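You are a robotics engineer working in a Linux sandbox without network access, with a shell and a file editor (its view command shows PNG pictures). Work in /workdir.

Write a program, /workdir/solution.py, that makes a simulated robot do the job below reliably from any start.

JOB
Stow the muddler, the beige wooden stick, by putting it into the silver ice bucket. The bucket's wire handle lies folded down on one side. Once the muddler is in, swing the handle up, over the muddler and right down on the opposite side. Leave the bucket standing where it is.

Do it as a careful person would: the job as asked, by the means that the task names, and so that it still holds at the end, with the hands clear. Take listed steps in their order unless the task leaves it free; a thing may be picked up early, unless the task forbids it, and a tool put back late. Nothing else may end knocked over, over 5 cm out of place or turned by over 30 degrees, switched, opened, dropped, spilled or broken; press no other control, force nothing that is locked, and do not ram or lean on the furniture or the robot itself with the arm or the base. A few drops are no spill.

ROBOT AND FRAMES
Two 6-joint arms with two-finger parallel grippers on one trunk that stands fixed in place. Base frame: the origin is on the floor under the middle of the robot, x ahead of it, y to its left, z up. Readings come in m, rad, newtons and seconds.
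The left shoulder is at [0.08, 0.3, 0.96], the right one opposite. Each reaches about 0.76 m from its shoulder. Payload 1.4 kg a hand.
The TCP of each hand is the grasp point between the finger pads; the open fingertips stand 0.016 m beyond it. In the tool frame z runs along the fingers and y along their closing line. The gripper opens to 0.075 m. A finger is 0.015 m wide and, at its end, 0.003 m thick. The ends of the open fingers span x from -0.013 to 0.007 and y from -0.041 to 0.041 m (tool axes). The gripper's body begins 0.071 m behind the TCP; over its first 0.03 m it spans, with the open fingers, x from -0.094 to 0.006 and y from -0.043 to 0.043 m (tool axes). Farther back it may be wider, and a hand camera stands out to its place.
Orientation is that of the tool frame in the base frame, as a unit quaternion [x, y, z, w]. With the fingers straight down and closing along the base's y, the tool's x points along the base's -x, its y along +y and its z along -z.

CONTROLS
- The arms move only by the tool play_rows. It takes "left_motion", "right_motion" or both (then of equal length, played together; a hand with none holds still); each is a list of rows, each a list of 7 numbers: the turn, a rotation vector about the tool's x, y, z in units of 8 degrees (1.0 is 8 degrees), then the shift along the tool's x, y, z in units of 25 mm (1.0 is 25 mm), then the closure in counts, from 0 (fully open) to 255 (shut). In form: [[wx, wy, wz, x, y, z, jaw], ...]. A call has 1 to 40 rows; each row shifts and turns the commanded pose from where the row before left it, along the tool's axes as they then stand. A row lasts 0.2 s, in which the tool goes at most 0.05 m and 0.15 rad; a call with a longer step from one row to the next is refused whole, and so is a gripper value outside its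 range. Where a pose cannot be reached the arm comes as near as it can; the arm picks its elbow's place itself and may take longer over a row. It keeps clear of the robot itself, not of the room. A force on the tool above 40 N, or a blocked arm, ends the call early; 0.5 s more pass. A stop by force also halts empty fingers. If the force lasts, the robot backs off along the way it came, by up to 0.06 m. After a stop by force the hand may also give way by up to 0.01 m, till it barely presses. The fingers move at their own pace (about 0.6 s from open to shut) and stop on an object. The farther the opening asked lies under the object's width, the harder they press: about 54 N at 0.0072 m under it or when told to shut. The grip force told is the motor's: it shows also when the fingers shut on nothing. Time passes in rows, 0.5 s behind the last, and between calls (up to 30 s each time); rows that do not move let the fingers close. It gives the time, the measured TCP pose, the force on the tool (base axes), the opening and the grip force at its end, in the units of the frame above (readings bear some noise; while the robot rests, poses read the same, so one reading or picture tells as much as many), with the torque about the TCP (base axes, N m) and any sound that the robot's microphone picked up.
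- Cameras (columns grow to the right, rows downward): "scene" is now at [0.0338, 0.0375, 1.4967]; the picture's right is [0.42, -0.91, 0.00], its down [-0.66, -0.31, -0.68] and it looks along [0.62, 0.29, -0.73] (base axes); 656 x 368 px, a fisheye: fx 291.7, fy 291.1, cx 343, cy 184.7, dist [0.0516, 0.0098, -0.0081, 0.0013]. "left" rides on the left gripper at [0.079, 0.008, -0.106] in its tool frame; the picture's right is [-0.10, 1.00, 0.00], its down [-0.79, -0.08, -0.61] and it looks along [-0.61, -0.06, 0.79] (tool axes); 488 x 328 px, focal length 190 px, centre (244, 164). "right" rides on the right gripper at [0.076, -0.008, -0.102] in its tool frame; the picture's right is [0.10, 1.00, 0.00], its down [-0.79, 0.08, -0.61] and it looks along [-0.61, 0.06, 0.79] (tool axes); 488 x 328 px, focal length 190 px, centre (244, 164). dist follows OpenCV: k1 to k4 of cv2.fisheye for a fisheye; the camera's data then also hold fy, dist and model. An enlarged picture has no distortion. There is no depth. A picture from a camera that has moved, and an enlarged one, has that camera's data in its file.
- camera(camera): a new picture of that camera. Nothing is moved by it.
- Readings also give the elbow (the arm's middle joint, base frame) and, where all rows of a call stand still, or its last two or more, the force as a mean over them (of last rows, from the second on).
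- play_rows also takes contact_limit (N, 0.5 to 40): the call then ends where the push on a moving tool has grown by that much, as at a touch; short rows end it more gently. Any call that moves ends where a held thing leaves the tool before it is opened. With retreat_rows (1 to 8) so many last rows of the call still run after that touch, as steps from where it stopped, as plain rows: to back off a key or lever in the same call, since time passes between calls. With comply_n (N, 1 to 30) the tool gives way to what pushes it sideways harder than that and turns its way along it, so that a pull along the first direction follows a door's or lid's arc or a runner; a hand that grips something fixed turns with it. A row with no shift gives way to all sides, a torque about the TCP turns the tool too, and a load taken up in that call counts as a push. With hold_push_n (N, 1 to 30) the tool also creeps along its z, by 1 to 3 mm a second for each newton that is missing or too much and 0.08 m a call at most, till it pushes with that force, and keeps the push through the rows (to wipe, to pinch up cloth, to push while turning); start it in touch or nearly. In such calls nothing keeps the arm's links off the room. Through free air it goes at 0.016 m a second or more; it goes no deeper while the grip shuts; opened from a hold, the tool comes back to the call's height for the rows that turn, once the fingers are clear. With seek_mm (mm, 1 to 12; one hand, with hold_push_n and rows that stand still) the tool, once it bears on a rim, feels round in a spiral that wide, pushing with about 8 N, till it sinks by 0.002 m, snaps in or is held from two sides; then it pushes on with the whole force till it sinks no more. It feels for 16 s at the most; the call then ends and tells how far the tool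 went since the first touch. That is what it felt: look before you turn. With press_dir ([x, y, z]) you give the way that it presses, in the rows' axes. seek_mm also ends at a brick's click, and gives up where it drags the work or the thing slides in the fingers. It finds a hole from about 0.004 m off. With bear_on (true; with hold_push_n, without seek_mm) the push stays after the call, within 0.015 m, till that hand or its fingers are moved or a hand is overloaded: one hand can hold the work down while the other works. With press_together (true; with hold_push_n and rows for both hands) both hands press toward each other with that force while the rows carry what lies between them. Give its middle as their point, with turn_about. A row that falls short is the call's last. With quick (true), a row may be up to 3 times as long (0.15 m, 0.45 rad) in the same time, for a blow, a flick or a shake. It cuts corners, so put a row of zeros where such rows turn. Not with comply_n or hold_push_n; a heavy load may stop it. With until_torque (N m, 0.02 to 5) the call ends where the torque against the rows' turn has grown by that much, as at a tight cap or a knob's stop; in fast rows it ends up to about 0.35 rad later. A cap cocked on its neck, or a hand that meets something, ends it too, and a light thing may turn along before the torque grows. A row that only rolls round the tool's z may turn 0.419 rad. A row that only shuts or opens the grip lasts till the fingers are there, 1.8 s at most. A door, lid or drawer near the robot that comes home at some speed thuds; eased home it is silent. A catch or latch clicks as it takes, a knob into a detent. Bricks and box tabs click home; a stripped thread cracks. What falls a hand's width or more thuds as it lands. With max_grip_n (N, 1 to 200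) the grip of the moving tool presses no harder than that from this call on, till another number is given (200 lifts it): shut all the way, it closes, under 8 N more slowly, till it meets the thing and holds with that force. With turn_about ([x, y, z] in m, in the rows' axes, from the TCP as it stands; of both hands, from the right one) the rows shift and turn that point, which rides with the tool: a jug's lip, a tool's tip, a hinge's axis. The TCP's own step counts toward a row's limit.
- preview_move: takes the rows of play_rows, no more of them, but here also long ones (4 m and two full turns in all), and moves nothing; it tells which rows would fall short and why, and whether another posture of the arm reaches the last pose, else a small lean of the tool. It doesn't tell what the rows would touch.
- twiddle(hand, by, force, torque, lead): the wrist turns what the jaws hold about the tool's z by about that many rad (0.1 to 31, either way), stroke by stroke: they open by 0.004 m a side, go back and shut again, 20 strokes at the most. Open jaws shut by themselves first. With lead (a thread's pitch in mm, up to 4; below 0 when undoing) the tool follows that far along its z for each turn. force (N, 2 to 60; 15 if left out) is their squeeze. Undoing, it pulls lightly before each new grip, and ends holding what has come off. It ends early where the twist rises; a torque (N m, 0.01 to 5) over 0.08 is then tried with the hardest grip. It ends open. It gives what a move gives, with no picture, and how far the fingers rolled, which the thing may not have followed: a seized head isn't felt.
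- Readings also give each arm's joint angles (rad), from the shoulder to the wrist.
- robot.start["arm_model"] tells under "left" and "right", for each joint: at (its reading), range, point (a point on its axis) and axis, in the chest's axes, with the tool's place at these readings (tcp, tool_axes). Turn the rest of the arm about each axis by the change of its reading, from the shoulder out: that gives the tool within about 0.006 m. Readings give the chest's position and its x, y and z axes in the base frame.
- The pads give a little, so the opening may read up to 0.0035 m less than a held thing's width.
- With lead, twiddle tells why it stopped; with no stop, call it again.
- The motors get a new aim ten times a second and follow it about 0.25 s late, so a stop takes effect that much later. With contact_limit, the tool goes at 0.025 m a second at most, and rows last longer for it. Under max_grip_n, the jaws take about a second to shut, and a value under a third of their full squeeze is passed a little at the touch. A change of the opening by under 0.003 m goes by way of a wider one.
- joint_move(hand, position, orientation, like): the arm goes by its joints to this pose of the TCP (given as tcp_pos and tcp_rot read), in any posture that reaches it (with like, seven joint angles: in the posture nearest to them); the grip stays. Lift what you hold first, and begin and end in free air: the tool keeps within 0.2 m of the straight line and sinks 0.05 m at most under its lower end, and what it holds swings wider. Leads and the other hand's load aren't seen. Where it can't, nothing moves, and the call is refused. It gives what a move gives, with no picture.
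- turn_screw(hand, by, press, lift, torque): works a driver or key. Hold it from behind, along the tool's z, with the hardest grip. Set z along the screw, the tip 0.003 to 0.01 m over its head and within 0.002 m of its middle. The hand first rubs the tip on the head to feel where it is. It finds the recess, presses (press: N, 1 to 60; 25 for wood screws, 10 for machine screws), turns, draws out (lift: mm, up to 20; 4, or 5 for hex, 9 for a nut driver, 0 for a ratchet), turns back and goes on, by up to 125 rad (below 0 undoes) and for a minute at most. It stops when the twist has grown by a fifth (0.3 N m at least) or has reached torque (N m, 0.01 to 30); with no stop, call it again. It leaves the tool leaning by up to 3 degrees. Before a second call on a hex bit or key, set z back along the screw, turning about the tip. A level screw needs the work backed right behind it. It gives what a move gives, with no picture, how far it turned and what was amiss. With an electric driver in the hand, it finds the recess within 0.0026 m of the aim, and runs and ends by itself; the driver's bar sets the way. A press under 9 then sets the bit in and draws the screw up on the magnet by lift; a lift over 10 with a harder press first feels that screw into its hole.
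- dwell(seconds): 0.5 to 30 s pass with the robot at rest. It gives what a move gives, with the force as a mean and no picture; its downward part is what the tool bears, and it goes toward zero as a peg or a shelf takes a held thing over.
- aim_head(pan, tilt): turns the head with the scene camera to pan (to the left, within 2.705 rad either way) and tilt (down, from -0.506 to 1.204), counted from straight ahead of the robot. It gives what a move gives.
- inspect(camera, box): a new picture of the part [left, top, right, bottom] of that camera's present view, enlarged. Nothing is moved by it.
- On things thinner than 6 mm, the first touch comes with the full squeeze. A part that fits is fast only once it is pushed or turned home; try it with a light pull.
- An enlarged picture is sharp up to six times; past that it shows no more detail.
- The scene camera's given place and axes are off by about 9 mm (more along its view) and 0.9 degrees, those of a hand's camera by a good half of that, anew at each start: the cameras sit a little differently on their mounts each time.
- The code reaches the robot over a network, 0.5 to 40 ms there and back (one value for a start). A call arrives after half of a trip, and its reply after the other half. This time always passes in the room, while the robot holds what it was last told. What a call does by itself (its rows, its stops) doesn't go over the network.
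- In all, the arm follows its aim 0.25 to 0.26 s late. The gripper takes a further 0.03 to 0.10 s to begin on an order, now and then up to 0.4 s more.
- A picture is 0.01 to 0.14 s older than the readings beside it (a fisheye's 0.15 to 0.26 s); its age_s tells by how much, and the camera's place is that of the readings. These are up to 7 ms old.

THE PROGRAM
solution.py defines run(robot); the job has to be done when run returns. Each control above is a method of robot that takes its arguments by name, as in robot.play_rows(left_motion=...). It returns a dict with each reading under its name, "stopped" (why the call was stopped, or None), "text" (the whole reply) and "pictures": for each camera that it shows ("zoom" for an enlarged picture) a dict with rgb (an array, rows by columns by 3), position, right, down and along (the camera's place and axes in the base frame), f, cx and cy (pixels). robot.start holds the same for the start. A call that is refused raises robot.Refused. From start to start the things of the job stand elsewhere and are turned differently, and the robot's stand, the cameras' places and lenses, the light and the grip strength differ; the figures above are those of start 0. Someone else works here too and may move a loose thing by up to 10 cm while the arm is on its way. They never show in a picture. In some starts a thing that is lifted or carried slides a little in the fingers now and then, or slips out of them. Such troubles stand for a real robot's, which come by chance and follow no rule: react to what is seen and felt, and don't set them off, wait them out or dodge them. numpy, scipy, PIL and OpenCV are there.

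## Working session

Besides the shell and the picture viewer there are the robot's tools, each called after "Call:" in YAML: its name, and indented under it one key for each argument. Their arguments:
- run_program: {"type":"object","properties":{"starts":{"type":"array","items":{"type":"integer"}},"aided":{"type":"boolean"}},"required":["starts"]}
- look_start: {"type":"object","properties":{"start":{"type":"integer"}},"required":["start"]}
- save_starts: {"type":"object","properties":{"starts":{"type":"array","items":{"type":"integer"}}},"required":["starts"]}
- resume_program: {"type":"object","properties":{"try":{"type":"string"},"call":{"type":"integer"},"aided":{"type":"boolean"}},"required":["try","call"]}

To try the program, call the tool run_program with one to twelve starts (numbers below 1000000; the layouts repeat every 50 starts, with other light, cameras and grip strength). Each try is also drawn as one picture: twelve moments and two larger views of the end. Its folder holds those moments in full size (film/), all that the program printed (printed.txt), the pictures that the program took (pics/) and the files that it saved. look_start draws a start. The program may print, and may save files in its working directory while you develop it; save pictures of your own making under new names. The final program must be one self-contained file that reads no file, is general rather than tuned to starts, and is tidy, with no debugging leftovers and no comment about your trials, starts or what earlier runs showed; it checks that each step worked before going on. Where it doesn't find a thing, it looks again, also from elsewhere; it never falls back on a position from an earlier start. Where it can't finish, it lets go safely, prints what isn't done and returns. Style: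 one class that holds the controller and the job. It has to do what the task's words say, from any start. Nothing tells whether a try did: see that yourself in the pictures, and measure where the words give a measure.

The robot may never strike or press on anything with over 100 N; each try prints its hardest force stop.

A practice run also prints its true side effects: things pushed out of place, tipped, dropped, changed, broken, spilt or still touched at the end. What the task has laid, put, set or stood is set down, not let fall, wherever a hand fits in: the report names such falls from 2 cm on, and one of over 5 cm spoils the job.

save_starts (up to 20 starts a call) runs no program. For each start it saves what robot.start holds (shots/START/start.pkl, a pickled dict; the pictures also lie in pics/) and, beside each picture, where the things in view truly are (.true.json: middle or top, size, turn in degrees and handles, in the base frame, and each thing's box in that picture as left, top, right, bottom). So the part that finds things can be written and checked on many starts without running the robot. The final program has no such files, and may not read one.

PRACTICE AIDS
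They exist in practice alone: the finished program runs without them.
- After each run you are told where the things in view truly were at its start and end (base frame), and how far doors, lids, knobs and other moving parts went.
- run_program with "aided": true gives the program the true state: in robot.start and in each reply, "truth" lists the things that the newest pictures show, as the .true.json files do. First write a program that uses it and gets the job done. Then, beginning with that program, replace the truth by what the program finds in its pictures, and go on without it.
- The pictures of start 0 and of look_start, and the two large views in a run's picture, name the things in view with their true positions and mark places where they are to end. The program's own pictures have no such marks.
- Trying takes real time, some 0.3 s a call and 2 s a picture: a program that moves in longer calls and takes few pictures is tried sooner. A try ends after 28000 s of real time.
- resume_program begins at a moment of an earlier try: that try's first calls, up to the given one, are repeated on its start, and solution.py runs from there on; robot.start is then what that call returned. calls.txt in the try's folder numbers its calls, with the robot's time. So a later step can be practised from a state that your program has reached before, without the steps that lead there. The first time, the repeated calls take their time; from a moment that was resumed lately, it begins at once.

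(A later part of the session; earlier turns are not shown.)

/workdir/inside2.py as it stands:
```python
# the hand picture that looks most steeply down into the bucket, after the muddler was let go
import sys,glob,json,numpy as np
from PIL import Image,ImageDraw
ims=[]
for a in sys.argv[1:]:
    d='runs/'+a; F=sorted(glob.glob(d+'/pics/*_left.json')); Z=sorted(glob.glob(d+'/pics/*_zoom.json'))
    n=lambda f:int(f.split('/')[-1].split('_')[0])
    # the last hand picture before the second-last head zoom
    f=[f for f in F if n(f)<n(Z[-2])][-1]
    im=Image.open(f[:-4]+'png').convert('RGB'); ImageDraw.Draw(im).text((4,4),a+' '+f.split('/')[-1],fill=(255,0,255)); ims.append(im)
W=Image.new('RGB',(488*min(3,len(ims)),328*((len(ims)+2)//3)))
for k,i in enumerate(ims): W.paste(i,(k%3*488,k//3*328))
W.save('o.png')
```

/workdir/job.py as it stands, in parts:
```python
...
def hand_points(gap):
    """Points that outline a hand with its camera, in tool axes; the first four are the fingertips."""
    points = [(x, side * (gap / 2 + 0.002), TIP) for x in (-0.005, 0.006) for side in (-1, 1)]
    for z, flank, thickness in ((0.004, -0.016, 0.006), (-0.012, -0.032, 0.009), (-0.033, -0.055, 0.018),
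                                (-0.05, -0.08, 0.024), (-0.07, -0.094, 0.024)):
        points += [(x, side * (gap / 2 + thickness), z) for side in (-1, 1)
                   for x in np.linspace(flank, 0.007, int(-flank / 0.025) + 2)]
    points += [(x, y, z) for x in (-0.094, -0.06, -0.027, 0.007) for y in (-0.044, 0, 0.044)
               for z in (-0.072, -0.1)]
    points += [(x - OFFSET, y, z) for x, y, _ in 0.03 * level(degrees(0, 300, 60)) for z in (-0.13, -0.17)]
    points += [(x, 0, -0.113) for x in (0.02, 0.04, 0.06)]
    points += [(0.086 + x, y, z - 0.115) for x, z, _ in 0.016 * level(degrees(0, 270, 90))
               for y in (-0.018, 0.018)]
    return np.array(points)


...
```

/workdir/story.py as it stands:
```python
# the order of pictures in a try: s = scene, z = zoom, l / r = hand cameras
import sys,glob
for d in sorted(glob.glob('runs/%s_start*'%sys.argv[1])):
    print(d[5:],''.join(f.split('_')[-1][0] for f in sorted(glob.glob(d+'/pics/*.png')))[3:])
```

View /workdir/o.png

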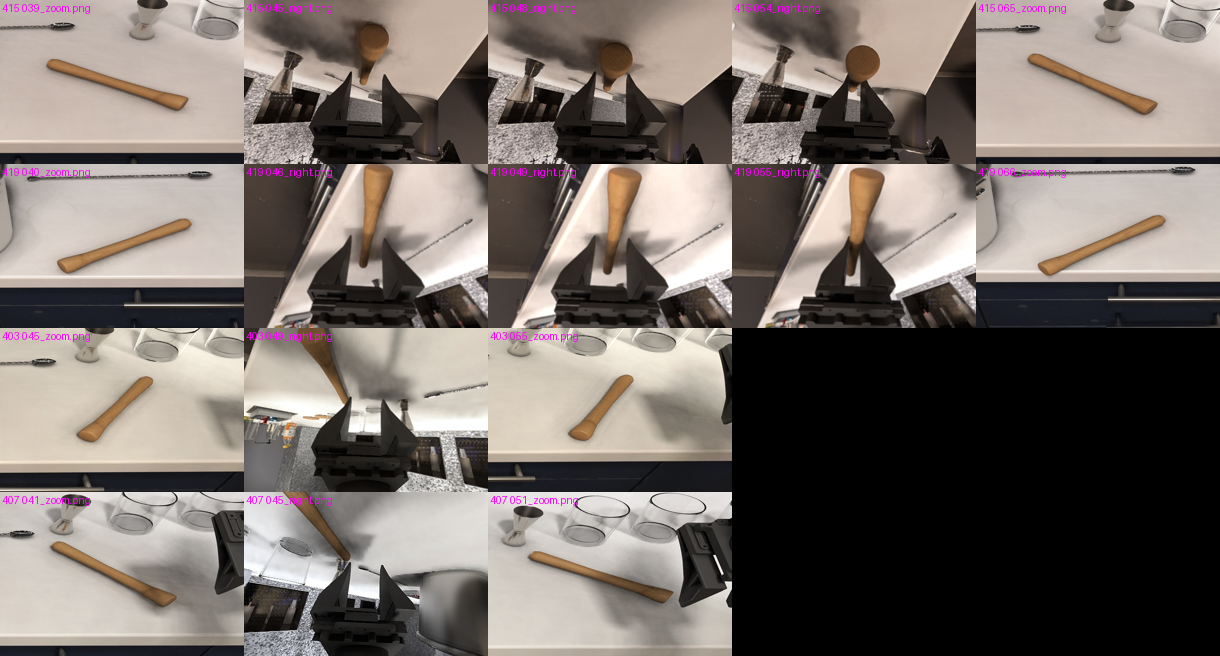

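Call:
run_program:
  starts: [452,456,459,463,467,472,476,482,485,490,493,497]

```text
start 452: the program ran to its end; ended at 234 s after 95 calls; force stops 0; side effects: none; picture: runs/067_start452/film.png
truly, at the start (base frame, m): muddler middle [0.56, -0.212, 0.834], turned -131.0 degrees; ice bucket middle [0.495, 0.022, 0.915], turned 168.0 degrees; ice bucket handle middle [0.509, 0.084, 0.987], turned to 93.0 degrees (shut 93.0, open -93.0); jigger middle [0.68, -0.285, 0.864], turned -90.0 degrees; garnish dish middle [0.695, 0.28, 0.835], turned -88.0 degrees; tumbler middle [0.695, -0.4, 0.866], turned -90.0 degrees; top tool unit drawer middle [0.63, -0.172, 0.692], slid to 0.0 (shut 0.0, open 0.475); cocktail cherry middle [0.711, 0.214, 0.833], turned 110.0 degrees; bar spoon middle [0.687, -0.04, 0.824], turned -88.0 degrees; tumbler middle [0.707, -0.52, 0.866], turned -90.0 degrees; shot glass middle [0.685, 0.56, 0.85], turned -90.0 degrees; second tool unit drawer middle [0.63, -0.172, 0.557], slid to 0.0 (shut 0.0, open 0.475)
truly, at the end (base frame, m): muddler middle [0.482, 0.025, 0.911], turned -38.0 degrees; ice bucket middle [0.495, 0.019, 0.915], turned 170.0 degrees; ice bucket handle middle [0.485, -0.044, 0.987], turned to -93.0 degrees (shut 93.0, open -93.0); shot glass middle [0.685, 0.48, 0.85], turned -90.0 degrees; tumbler middle [0.695, -0.4, 0.866], turned -90.0 degrees; cocktail cherry middle [0.679, 0.316, 0.833], turned -40.0 degrees; jigger middle [0.68, -0.285, 0.864], turned -90.0 degrees; shot glass middle [0.685, 0.56, 0.85], turned -90.0 degrees; tumbler middle [0.707, -0.52, 0.866], turned -90.0 degrees; cocktail cherry middle [0.711, 0.35, 0.833], turned -90.0 degrees; cocktail cherry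 middle [0.679, 0.248, 0.833], turned 60.0 degrees; garnish dish middle [0.695, 0.28, 0.835], turned -88.0 degrees; cocktail cherry middle [0.711, 0.282, 0.833], turned 10.0 degrees; tumbler middle [0.695, -0.64, 0.866], turned -90.0 degrees; cocktail cherry middle [0.711, 0.214, 0.833], turned 110.0 degrees; ice cube middle [0.538, 0.02, 0.836], turned -7.0 degrees
truly, parts that move: ice bucket handle turns from 93 (shut) to -93 (open) degrees: 93 at the start, -93 to 93 on the way, -93 at the end; top tool unit drawer slides from 0 (shut) to 475 (open) mm: 0 at the start, 0 to 0 on the way, 0 at the end; second tool unit drawer slides from 0 (shut) to 475 (open) mm: 0 at the start, 0 to 0 on the way, 0 at the end; third tool unit drawer slides from 0 (shut) to 475 (open) mm: 0 at the start, 0 to 0 on the way, 0 at the end
Done: the muddler is in the bucket and the handle lies on the other side.

start 456: the program ran to its end; ended at 450 s after 174 calls; force stops 0; side effects: none; picture: runs/067_start456/film.png
truly, at the start (base frame, m): muddler middle [0.561, -0.221, 0.834], turned 124.0 degrees; ice bucket middle [0.578, 0.186, 0.915], turned -41.0 degrees; ice bucket handle middle [0.535, 0.139, 0.987], turned to 93.0 degrees (shut 93.0, open -93.0); jigger middle [0.78, -0.285, 0.864], turned -90.0 degrees; garnish dish middle [0.795, 0.28, 0.835], turned -88.0 degrees; top tool unit drawer middle [0.73, -0.172, 0.692], slid to 0.0 (shut 0.0, open 0.475); tumbler middle [0.795, -0.4, 0.866], turned -90.0 degrees; cocktail cherry middle [0.811, 0.282, 0.833], turned 10.0 degrees; shot glass middle [0.785, 0.48, 0.85], turned -90.0 degrees
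truly, at the end (base frame, m): ice bucket middle [0.581, 0.193, 0.915], turned -39.0 degrees; ice bucket handle middle [0.62, 0.243, 0.987], turned to -93.0 degrees (shut 93.0, open -93.0); shot glass middle [0.785, 0.48, 0.85], turned -90.0 degrees; tumbler middle [0.795, -0.4, 0.866], turned -90.0 degrees; jigger middle [0.78, -0.285, 0.864], turned -90.0 degrees; shot glass middle [0.785, 0.56, 0.85], turned -90.0 degrees; tumbler middle [0.807, -0.52, 0.866], turned -90.0 degrees; cocktail cherry middle [0.811, 0.35, 0.833], turned -90.0 degrees; garnish dish middle [0.795, 0.28, 0.835], turned -88.0 degrees; cocktail cherry middle [0.811, 0.282, 0.833], turned 10.0 degrees; tumbler middle [0.795, -0.64, 0.866], turned -90.0 degrees
truly, parts that move: ice bucket handle turns from 93 (shut) to -93 (open) degrees: 93 at the start, -93 to 93 on the way, -93 at the end; top tool unit drawer slides from 0 (shut) to 475 (open) mm: 0 at the start, 0 to 0 on the way, 0 at the end; second tool unit drawer slides from 0 (shut) to 475 (open) mm: 0 at the start, 0 to 0 on the way, 0 at the end; third tool unit drawer slides from 0 (shut) to 475 (open) mm: 0 at the start, 0 to 0 on the way, 0 at the end
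Done: the muddler is in the bucket and the handle lies on the other side.

start 459: the program ran to its end; ended at 272 s after 100 calls; force stops 0; side effects: none; picture: runs/067_start459/film.png
truly, at the start (base frame, m): muddler middle [0.559, -0.264, 0.834], turned -110.0 degrees; ice bucket middle [0.584, 0.076, 0.915], turned -45.0 degrees; ice bucket handle middle [0.538, 0.031, 0.987], turned to 93.0 degrees (shut 93.0, open -93.0); jigger middle [0.78, -0.235, 0.864], turned -90.0 degrees; tumbler middle [0.795, -0.35, 0.866], turned -90.0 degrees; garnish dish middle [0.795, 0.33, 0.835], turned -88.0 degrees; cocktail cherry middle [0.811, 0.332, 0.833], turned 10.0 degrees; top tool unit drawer middle [0.73, -0.122, 0.692], slid to 0.0 (shut 0.0, open 0.475); cocktail cherry middle [0.811, 0.4, 0.833], turned -90.0 degrees; bar spoon middle [0.755, -0.043, 0.824], turned -88.0 degrees; tumbler middle [0.807, -0.47, 0.866], turned -90.0 degrees
truly, at the end (base frame, m): muddler middle [0.582, 0.078, 0.906], turned -15.0 degrees; ice bucket middle [0.586, 0.078, 0.915], turned -45.0 degrees; ice bucket handle middle [0.63, 0.124, 0.987], turned to -93.0 degrees (shut 93.0, open -93.0); tumbler middle [0.795, -0.35, 0.866], turned -90.0 degrees; ice cube middle [0.556, 0.109, 0.836], turned 142.0 degrees; ice cube middle [0.597, 0.122, 0.836], turned 82.0 degrees; tumbler middle [0.807, -0.47, 0.866], turned -90.0 degrees; shot glass middle [0.785, 0.53, 0.85], turned -90.0 degrees; cocktail cherry middle [0.779, 0.298, 0.833], turned 60.0 degrees; garnish dish middle [0.795, 0.33, 0.835], turned -88.0 degrees; jigger middle [0.78, -0.235, 0.864], turned -90.0 degrees; tumbler middle [0.795, -0.59, 0.866], turned -90.0 degrees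; shot glass middle [0.785, 0.61, 0.85], turned -90.0 degrees; ice cube middle [0.544, 0.068, 0.836], turned -158.0 degrees; ice cube middle [0.624, 0.099, 0.836], turned 19.0 degrees; cocktail cherry middle [0.811, 0.332, 0.833], turned 10.0 degrees
truly, parts that move: ice bucket handle turns from 93 (shut) to -93 (open) degrees: 93 at the start, -93 to 93 on the way, -93 at the end; top tool unit drawer slides from 0 (shut) to 475 (open) mm: 0 at the start, 0 to 0 on the way, 0 at the end; second tool unit drawer slides from 0 (shut) to 475 (open) mm: 0 at the start, 0 to 0 on the way, 0 at the end
Done: the muddler is in the bucket and the handle lies on the other side.

start 463: the program ran to its end; ended at 296 s after 103 calls; force stops 0; side effects: none; picture: runs/067_start463/film.png
truly, at the start (base frame, m): muddler middle [0.693, -0.204, 0.834], turned 116.0 degrees; ice bucket middle [0.615, 0.057, 0.915], turned -110.0 degrees; ice bucket handle middle [0.555, 0.079, 0.987], turned to 93.0 degrees (shut 93.0, open -93.0); jigger middle [0.83, -0.285, 0.864], turned -90.0 degrees; top tool unit drawer middle [0.78, -0.172, 0.692], slid to 0.0 (shut 0.0, open 0.475)
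truly, at the end (base frame, m): ice bucket middle [0.619, 0.055, 0.915], turned -112.0 degrees; ice bucket handle middle [0.678, 0.032, 0.987], turned to -93.0 degrees (shut 93.0, open -93.0); shot glass middle [0.835, 0.48, 0.85], turned -90.0 degrees; tumbler middle [0.845, -0.4, 0.866], turned -90.0 degrees; shot glass middle [0.835, 0.56, 0.85], turned -90.0 degrees; cocktail cherry middle [0.829, 0.248, 0.833], turned 60.0 degrees; jigger middle [0.83, -0.285, 0.864], turned -90.0 degrees; garnish dish middle [0.845, 0.28, 0.835], turned -88.0 degrees; tumbler middle [0.857, -0.52, 0.866], turned -90.0 degrees
truly, parts that move: ice bucket handle turns from 93 (shut) to -93 (open) degrees: 93 at the start, -93 to 93 on the way, -93 at the end; top tool unit drawer slides from 0 (shut) to 475 (open) mm: 0 at the start, 0 to 0 on the way, 0 at the end; second tool unit drawer slides from 0 (shut) to 475 (open) mm: 0 at the start, 0 to 0 on the way, 0 at the end; third tool unit drawer slides from 0 (shut) to 475 (open) mm: 0 at the start, 0 to 0 on the way, 0 at the end
Done: the muddler is in the bucket and the handle lies on the other side.

start 467: the program ran to its end; ended at 280 s after 105 calls; force stops 0; side effects: none; picture: runs/067_start467/film.png
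truly, at the start (base frame, m): muddler middle [0.625, -0.199, 0.834], turned 128.0 degrees; ice bucket middle [0.617, 0.126, 0.915], turned -79.0 degrees; ice bucket handle middle [0.554, 0.115, 0.987], turned to 93.0 degrees (shut 93.0, open -93.0); jigger middle [0.83, -0.335, 0.864], turned -90.0 degrees; top tool unit drawer middle [0.78, -0.222, 0.692], slid to 0.0 (shut 0.0, open 0.475)
truly, at the end (base frame, m): muddler middle [0.625, 0.131, 0.904], turned -35.0 degrees; ice bucket middle [0.63, 0.129, 0.915], turned -72.0 degrees; ice bucket handle middle [0.69, 0.15, 0.987], turned to -93.0 degrees (shut 93.0, open -93.0); shot glass middle [0.835, 0.43, 0.85], turned -90.0 degrees; jigger middle [0.83, -0.335, 0.864], turned -90.0 degrees; shot glass middle [0.835, 0.51, 0.85], turned -90.0 degrees; tumbler middle [0.845, -0.45, 0.866], turned -90.0 degrees
truly, parts that move: ice bucket handle turns from 93 (shut) to -93 (open) degrees: 93 at the start, -93 to 93 on the way, -93 at the end; top tool unit drawer slides from 0 (shut) to 475 (open) mm: 0 at the start, 0 to 0 on the way, 0 at the end; second tool unit drawer slides from 0 (shut) to 475 (open) mm: 0 at the start, 0 to 0 on the way, 0 at the end
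Done: the muddler is in the bucket and the handle lies on the other side.

start 472: the program ran to its end; ended at 341 s after 128 calls; force stops 0; side effects: none; picture: runs/067_start472/film.png
truly, at the start (base frame, m): muddler middle [0.609, -0.303, 0.834], turned -150.0 degrees; ice bucket middle [0.606, -0.015, 0.915], turned -86.0 degrees; ice bucket handle middle [0.542, -0.019, 0.987], turned to 93.0 degrees (shut 93.0, open -93.0); jigger middle [0.78, -0.285, 0.864], turned -90.0 degrees; garnish dish middle [0.795, 0.28, 0.835], turned -88.0 degrees; top tool unit drawer middle [0.73, -0.172, 0.692], slid to 0.0 (shut 0.0, open 0.475); bar spoon middle [0.755, -0.093, 0.824], turned -88.0 degrees; tumbler middle [0.795, -0.4, 0.866], turned -90.0 degrees; shot glass middle [0.785, 0.48, 0.85], turned -90.0 degrees
truly, at the end (base frame, m): muddler middle [0.61, -0.009, 0.905], turned -54.0 degrees; ice bucket middle [0.612, -0.014, 0.915], turned -85.0 degrees; ice bucket handle middle [0.675, -0.007, 0.987], turned to -93.0 degrees (shut 93.0, open -93.0); shot glass middle [0.785, 0.48, 0.85], turned -90.0 degrees; tumbler middle [0.795, -0.4, 0.866], turned -90.0 degrees; jigger middle [0.78, -0.285, 0.864], turned -90.0 degrees; shot glass middle [0.785, 0.56, 0.85], turned -90.0 degrees; tumbler middle [0.807, -0.52, 0.866], turned -90.0 degrees; garnish dish middle [0.795, 0.28, 0.835], turned -88.0 degrees; ice cube middle [0.611, -0.057, 0.836], turned -78.0 degrees; tumbler middle [0.795, -0.64, 0.866], turned -90.0 degrees; ice cube middle [0.575, -0.039, 0.836], turned -138.0 degrees
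truly, parts that move: ice bucket handle turns from 93 (shut) to -93 (open) degrees: 93 at the start, -93 to 93 on the way, -93 at the end; top tool unit drawer slides from 0 (shut) to 475 (open) mm: 0 at the start, 0 to 0 on the way, 0 at the end; second tool unit drawer slides from 0 (shut) to 475 (open) mm: 0 at the start, 0 to 0 on the way, 0 at the end
Done: the muddler is in the bucket and the handle lies on the other side.

start 476: the program ran to its end; ended at 356 s after 137 calls; force stops 0; side effects: none; picture: runs/067_start476/film.png
truly, at the start (base frame, m): muddler middle [0.679, -0.241, 0.834], turned -176.0 degrees; ice bucket middle [0.635, 0.019, 0.915], turned -147.0 degrees; ice bucket handle middle [0.601, 0.073, 0.987], turned to 93.0 degrees (shut 93.0, open -93.0); top tool unit drawer middle [0.78, -0.222, 0.692], slid to 0.0 (shut 0.0, open 0.475); jigger middle [0.83, -0.335, 0.864], turned -90.0 degrees
truly, at the end (base frame, m): ice bucket middle [0.636, 0.016, 0.915], turned -148.0 degrees; ice bucket handle middle [0.671, -0.037, 0.987], turned to -93.0 degrees (shut 93.0, open -93.0); shot glass middle [0.835, 0.43, 0.85], turned -90.0 degrees; shot glass middle [0.835, 0.51, 0.85], turned -90.0 degrees; jigger middle [0.83, -0.335, 0.864], turned -90.0 degrees; tumbler middle [0.845, -0.45, 0.866], turned -90.0 degrees
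truly, parts that move: ice bucket handle turns from 93 (shut) to -93 (open) degrees: 93 at the start, -93 to 93 on the way, -93 at the end; top tool unit drawer slides from 0 (shut) to 475 (open) mm: 0 at the start, 0 to 0 on the way, 0 at the end; second tool unit drawer slides from 0 (shut) to 475 (open) mm: 0 at the start, 0 to 0 on the way, 0 at the end; third tool unit drawer slides from 0 (shut) to 475 (open) mm: 0 at the start, 0 to 0 on the way, 0 at the end
Done: the muddler is in the bucket and the handle lies on the other side.

start 482: the program ran to its end; ended at 399 s after 141 calls; force stops 0; side effects: none; picture: runs/067_start482/film.png
truly, at the start (base frame, m): muddler middle [0.648, -0.114, 0.834], turned -55.0 degrees; ice bucket middle [0.599, 0.17, 0.915], turned -116.0 degrees; ice bucket handle middle [0.542, 0.199, 0.987], turned to 93.0 degrees (shut 93.0, open -93.0); jigger middle [0.78, -0.285, 0.864], turned -90.0 degrees; garnish dish middle [0.795, 0.28, 0.835], turned -88.0 degrees; top tool unit drawer middle [0.73, -0.172, 0.692], slid to 0.0 (shut 0.0, open 0.475); tumbler middle [0.795, -0.4, 0.866], turned -90.0 degrees; cocktail cherry middle [0.811, 0.282, 0.833], turned 10.0 degrees; bar spoon middle [0.755, -0.068, 0.824], turned -88.0 degrees
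truly, at the end (base frame, m): muddler middle [0.597, 0.163, 0.902], turned 159.0 degrees; ice bucket middle [0.602, 0.168, 0.915], turned -116.0 degrees; ice bucket handle middle [0.66, 0.141, 0.987], turned to -93.0 degrees (shut 93.0, open -93.0); shot glass middle [0.785, 0.48, 0.85], turned -90.0 degrees; tumbler middle [0.795, -0.4, 0.866], turned -90.0 degrees; shot glass middle [0.785, 0.56, 0.85], turned -90.0 degrees; jigger middle [0.78, -0.285, 0.864], turned -90.0 degrees; tumbler middle [0.807, -0.52, 0.866], turned -90.0 degrees; cocktail cherry middle [0.811, 0.35, 0.833], turned -90.0 degrees; garnish dish middle [0.795, 0.28, 0.835], turned -88.0 degrees; cocktail cherry middle [0.811, 0.282, 0.833], turned 10.0 degrees; tumbler middle [0.795, -0.64, 0.866], turned -90.0 degrees
truly, parts that move: ice bucket handle turns from 93 (shut) to -93 (open) degrees: 93 at the start, -93 to 93 on the way, -93 at the end; top tool unit drawer slides from 0 (shut) to 475 (open) mm: 0 at the start, 0 to 0 on the way, 0 at the end; second tool unit drawer slides from 0 (shut) to 475 (open) mm: 0 at the start, 0 to 0 on the way, 0 at the end; third tool unit drawer slides from 0 (shut) to 475 (open) mm: 0 at the start, 0 to 0 on the way, 0 at the end
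Done: the muddler is in the bucket and the handle lies on the other side.

start 485: the program ran to its end; ended at 277 s after 111 calls; force stops 0; side effects: none; picture: runs/067_start485/film.png
truly, at the start (base frame, m): muddler middle [0.688, -0.207, 0.834], turned -116.0 degrees; ice bucket middle [0.626, 0.175, 0.915], turned -72.0 degrees; ice bucket handle middle [0.565, 0.157, 0.987], turned to 93.0 degrees (shut 93.0, open -93.0); jigger middle [0.83, -0.285, 0.864], turned -90.0 degrees; top tool unit drawer middle [0.78, -0.172, 0.692], slid to 0.0 (shut 0.0, open 0.475)
truly, at the end (base frame, m): muddler middle [0.623, 0.175, 0.904], turned -33.0 degrees; ice bucket middle [0.63, 0.176, 0.915], turned -71.0 degrees; ice bucket handle middle [0.69, 0.198, 0.987], turned to -93.0 degrees (shut 93.0, open -93.0); tumbler middle [0.845, -0.4, 0.866], turned -90.0 degrees; jigger middle [0.83, -0.285, 0.864], turned -90.0 degrees; shot glass middle [0.835, 0.48, 0.85], turned -90.0 degrees; tumbler middle [0.857, -0.52, 0.866], turned -90.0 degrees; shot glass middle [0.835, 0.56, 0.85], turned -90.0 degrees
truly, parts that move: ice bucket handle turns from 93 (shut) to -93 (open) degrees: 93 at the start, -93 to 93 on the way, -93 at the end; top tool unit drawer slides from 0 (shut) to 475 (open) mm: 0 at the start, 0 to 0 on the way, 0 at the end; second tool unit drawer slides from 0 (shut) to 475 (open) mm: 0 at the start, 0 to 0 on the way, 0 at the end; third tool unit drawer slides from 0 (shut) to 475 (open) mm: 0 at the start, 0 to 0 on the way, 0 at the end
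Done: the muddler is in the bucket and the handle lies on the other side.

start 490: the program ran to its end; ended at 252 s after 97 calls; force stops 0; side effects: none; picture: runs/067_start490/film.png
truly, at the start (base frame, m): muddler middle [0.653, -0.245, 0.834], turned -56.0 degrees; ice bucket middle [0.627, 0.126, 0.915], turned -104.0 degrees; ice bucket handle middle [0.565, 0.142, 0.987], turned to 93.0 degrees (shut 93.0, open -93.0); jigger middle [0.83, -0.235, 0.864], turned -90.0 degrees
truly, at the end (base frame, m): muddler middle [0.63, 0.126, 0.901], turned 162.0 degrees; ice bucket middle [0.632, 0.123, 0.915], turned -104.0 degrees; ice bucket handle middle [0.694, 0.11, 0.987], turned to -93.0 degrees (shut 93.0, open -93.0); cocktail cherry middle [0.829, 0.366, 0.833], turned -40.0 degrees; shot glass middle [0.835, 0.53, 0.85], turned -90.0 degrees; tumbler middle [0.845, -0.35, 0.866], turned -90.0 degrees; cocktail cherry middle [0.829, 0.298, 0.833], turned 60.0 degrees; tumbler middle [0.857, -0.47, 0.866], turned -90.0 degrees; garnish dish middle [0.845, 0.33, 0.835], turned -88.0 degrees
truly, parts that move: ice bucket handle turns from 93 (shut) to -93 (open) degrees: 93 at the start, -93 to 93 on the way, -93 at the end; top tool unit drawer slides from 0 (shut) to 475 (open) mm: 0 at the start, 0 to 0 on the way, 0 at the end; second tool unit drawer slides from 0 (shut) to 475 (open) mm: 0 at the start, 0 to 0 on the way, 0 at the end
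Done: the muddler is in the bucket and the handle lies on the other side.

start 493: the program ran to its end; ended at 266 s after 100 calls; force stops 0; side effects: none; picture: runs/067_start493/film.png
truly, at the start (base frame, m): muddler middle [0.585, -0.13, 0.834], turned 160.0 degrees; ice bucket middle [0.582, 0.206, 0.915], turned -103.0 degrees; ice bucket handle middle [0.52, 0.221, 0.987], turned to 93.0 degrees (shut 93.0, open -93.0); jigger middle [0.78, -0.285, 0.864], turned -90.0 degrees; garnish dish middle [0.795, 0.28, 0.835], turned -88.0 degrees; top tool unit drawer middle [0.73, -0.172, 0.692], slid to 0.0 (shut 0.0, open 0.475); tumbler middle [0.795, -0.4, 0.866], turned -90.0 degrees; cocktail cherry middle [0.811, 0.282, 0.833], turned 10.0 degrees; cocktail cherry middle [0.811, 0.35, 0.833], turned -90.0 degrees; shot glass middle [0.785, 0.48, 0.85], turned -90.0 degrees
truly, at the end (base frame, m): ice bucket middle [0.586, 0.205, 0.915], turned -103.0 degrees; ice bucket handle middle [0.649, 0.192, 0.987], turned to -93.0 degrees (shut 93.0, open -93.0); shot glass middle [0.785, 0.48, 0.85], turned -90.0 degrees; tumbler middle [0.795, -0.4, 0.866], turned -90.0 degrees; shot glass middle [0.785, 0.56, 0.85], turned -90.0 degrees; jigger middle [0.78, -0.285, 0.864], turned -90.0 degrees; tumbler middle [0.807, -0.52, 0.866], turned -90.0 degrees; garnish dish middle [0.795, 0.28, 0.835], turned -88.0 degrees; cocktail cherry middle [0.811, 0.282, 0.833], turned 10.0 degrees; tumbler middle [0.795, -0.64, 0.866], turned -90.0 degrees
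truly, parts that move: ice bucket handle turns from 93 (shut) to -93 (open) degrees: 93 at the start, -93 to 93 on the way, -93 at the end; top tool unit drawer slides from 0 (shut) to 475 (open) mm: 0 at the start, 0 to 0 on the way, 0 at the end; second tool unit drawer slides from 0 (shut) to 475 (open) mm: 0 at the start, 0 to 0 on the way, 0 at the end; third tool unit drawer slides from 0 (shut) to 475 (open) mm: 0 at the start, 0 to 0 on the way, 0 at the end
Done: the muddler is in the bucket and the handle lies on the other side.

start 497: the program ran to its end; ended at 323 s after 121 calls; force stops 0; side effects: none; picture: runs/067_start497/film.png
truly, at the start (base frame, m): muddler middle [0.63, -0.181, 0.834], turned 127.0 degrees; ice bucket middle [0.606, 0.148, 0.915], turned -98.0 degrees; ice bucket handle middle [0.543, 0.158, 0.987], turned to 93.0 degrees (shut 93.0, open -93.0); jigger middle [0.78, -0.285, 0.864], turned -90.0 degrees; garnish dish middle [0.795, 0.28, 0.835], turned -88.0 degrees; top tool unit drawer middle [0.73, -0.172, 0.692], slid to 0.0 (shut 0.0, open 0.475); tumbler middle [0.795, -0.4, 0.866], turned -90.0 degrees; shot glass middle [0.785, 0.48, 0.85], turned -90.0 degrees
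truly, at the end (base frame, m): ice bucket middle [0.612, 0.147, 0.915], turned -101.0 degrees; ice bucket handle middle [0.675, 0.136, 0.987], turned to -93.0 degrees (shut 93.0, open -93.0); shot glass middle [0.785, 0.48, 0.85], turned -90.0 degrees; tumbler middle [0.795, -0.4, 0.866], turned -90.0 degrees; cocktail cherry middle [0.779, 0.316, 0.833], turned -40.0 degrees; jigger middle [0.78, -0.285, 0.864], turned -90.0 degrees; shot glass middle [0.785, 0.56, 0.85], turned -90.0 degrees; tumbler middle [0.807, -0.52, 0.866], turned -90.0 degrees; cocktail cherry middle [0.811, 0.35, 0.833], turned -90.0 degrees; garnish dish middle [0.795, 0.28, 0.835], turned -88.0 degrees; cocktail cherry middle [0.811, 0.282, 0.833], turned 10.0 degrees; tumbler middle [0.795, -0.64, 0.866], turned -90.0 degrees
truly, parts that move: ice bucket handle turns from 93 (shut) to -93 (open) degrees: 93 at the start, -93 to 93 on the way, -93 at the end; top tool unit drawer slides from 0 (shut) to 475 (open) mm: 0 at the start, 0 to 0 on the way, 0 at the end; second tool unit drawer slides from 0 (shut) to 475 (open) mm: 0 at the start, 0 to 0 on the way, 0 at the end; third tool unit drawer slides from 0 (shut) to 475 (open) mm: 0 at the start, 0 to 0 on the way, 0 at the end
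Done: the muddler is in the bucket and the handle lies on the other side.
```

```bash
cd /workdir; python3 inside2.py 067_start456 067_start463 067_start476 067_start493 067_start497; python3 - <<'E'
from PIL import Image
i=Image.open('/workdir/o.png'); i.resize((i.width*2//3,i.height*2//3)).save('/workdir/o.png')
E
python3 story.py 067; for d in runs/06[67]_start*; do n=$(grep -c joint_move $d/calls.txt); [ $n -gt 0 ] && echo $d $n; done; cmp solution.py final_v9.py && cmp solution.py runs/067_start497/solution.py && echo same
```

```text
067_start452 lzrzszlllrrrszrrrrrlllllllllllszlllsz
067_start456 lzrzrzszlllrrrszrrrrszrrrrszrrrrrlllllllllllllllllllllllszlllsz
067_start459 lzrzszlllrrrszrrrrrlllllllllllszrrrsz
067_start463 lzrzszlllrrrszrrrrrrllllllllllszlllsz
067_start467 lzrzszlllrrrszrszrrrrrlllllllllllszlllsz
067_start472 lzrzszlllrrrszrrrrszrrrrrllllllllllllllszrrrsz
067_start476 lzrzszlllrrrszrrrrrrlllllrrrrrlllllllllllllszlllsz
067_start482 lzrzszlllrrrszrszrrrrrlllllllllllszlllszlllrrrlllsz
067_start485 lzrzrzrzszlllrrrszrszrrrrrlllllllllllszlllsz
067_start490 lzrzszlllrrrszrrrrrlllllllllllszlllsz
067_start493 lzrzszlllrrrszrrrrrrlllllllllllszlllsz
067_start497 lzrzszlllrrrszrrrszrrrrrrlllllllllllszlllsz
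runs/066_start415 2
runs/066_start419 2
runs/067_start456 4
runs/067_start472 2
runs/067_start497 2
same
```

View /workdir/o.png

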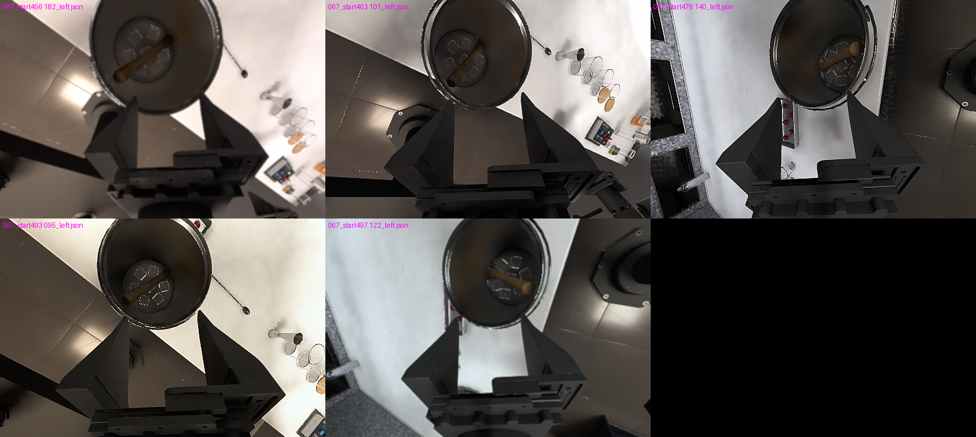

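```bash
cd /workdir; python3 - <<'E'
import glob
from PIL import Image,ImageDraw
cells=[]
for a,count in (('067_start456',2),('067_start472',1),('067_start497',1)):
    F=sorted(glob.glob('runs/%s/pics/*.png'%a)); z=[i for i,f in enumerate(F) if f.endswith('zoom.png') and i>12]
    for k in range(count):
        cells+=[(a,[f for f in F[z[k]:z[k+1]] if 'right' in f][-1]),(a,F[z[k+1]])]
W=Image.new('RGB',(4*220,2*148))
for c,(a,f) in enumerate(cells):
    im=Image.open(f).convert('RGB').resize((220,148)); ImageDraw.Draw(im).text((2,2),a[-3:]+' '+f.split('/')[-1],fill=(255,0,255)); W.paste(im,(c%4*220,c//4*148))
W.save('o.png')
E
sed -n 35,44p runs/067_start497/calls.txt | sed 's/ s play_rows/p/; s/ s camera/c/' | tr '\n' ';'
```

```text
35 94.5p;36 94.5c;37 96.2p;38 99.9p;39 101.6p;40 105.1p;41 106.2p;42 107.0 s joint_move;43 108.1p;44 116.6p;
```

View /workdir/o.png

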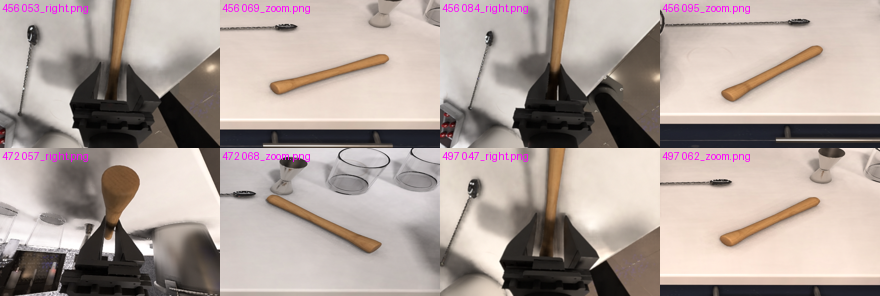

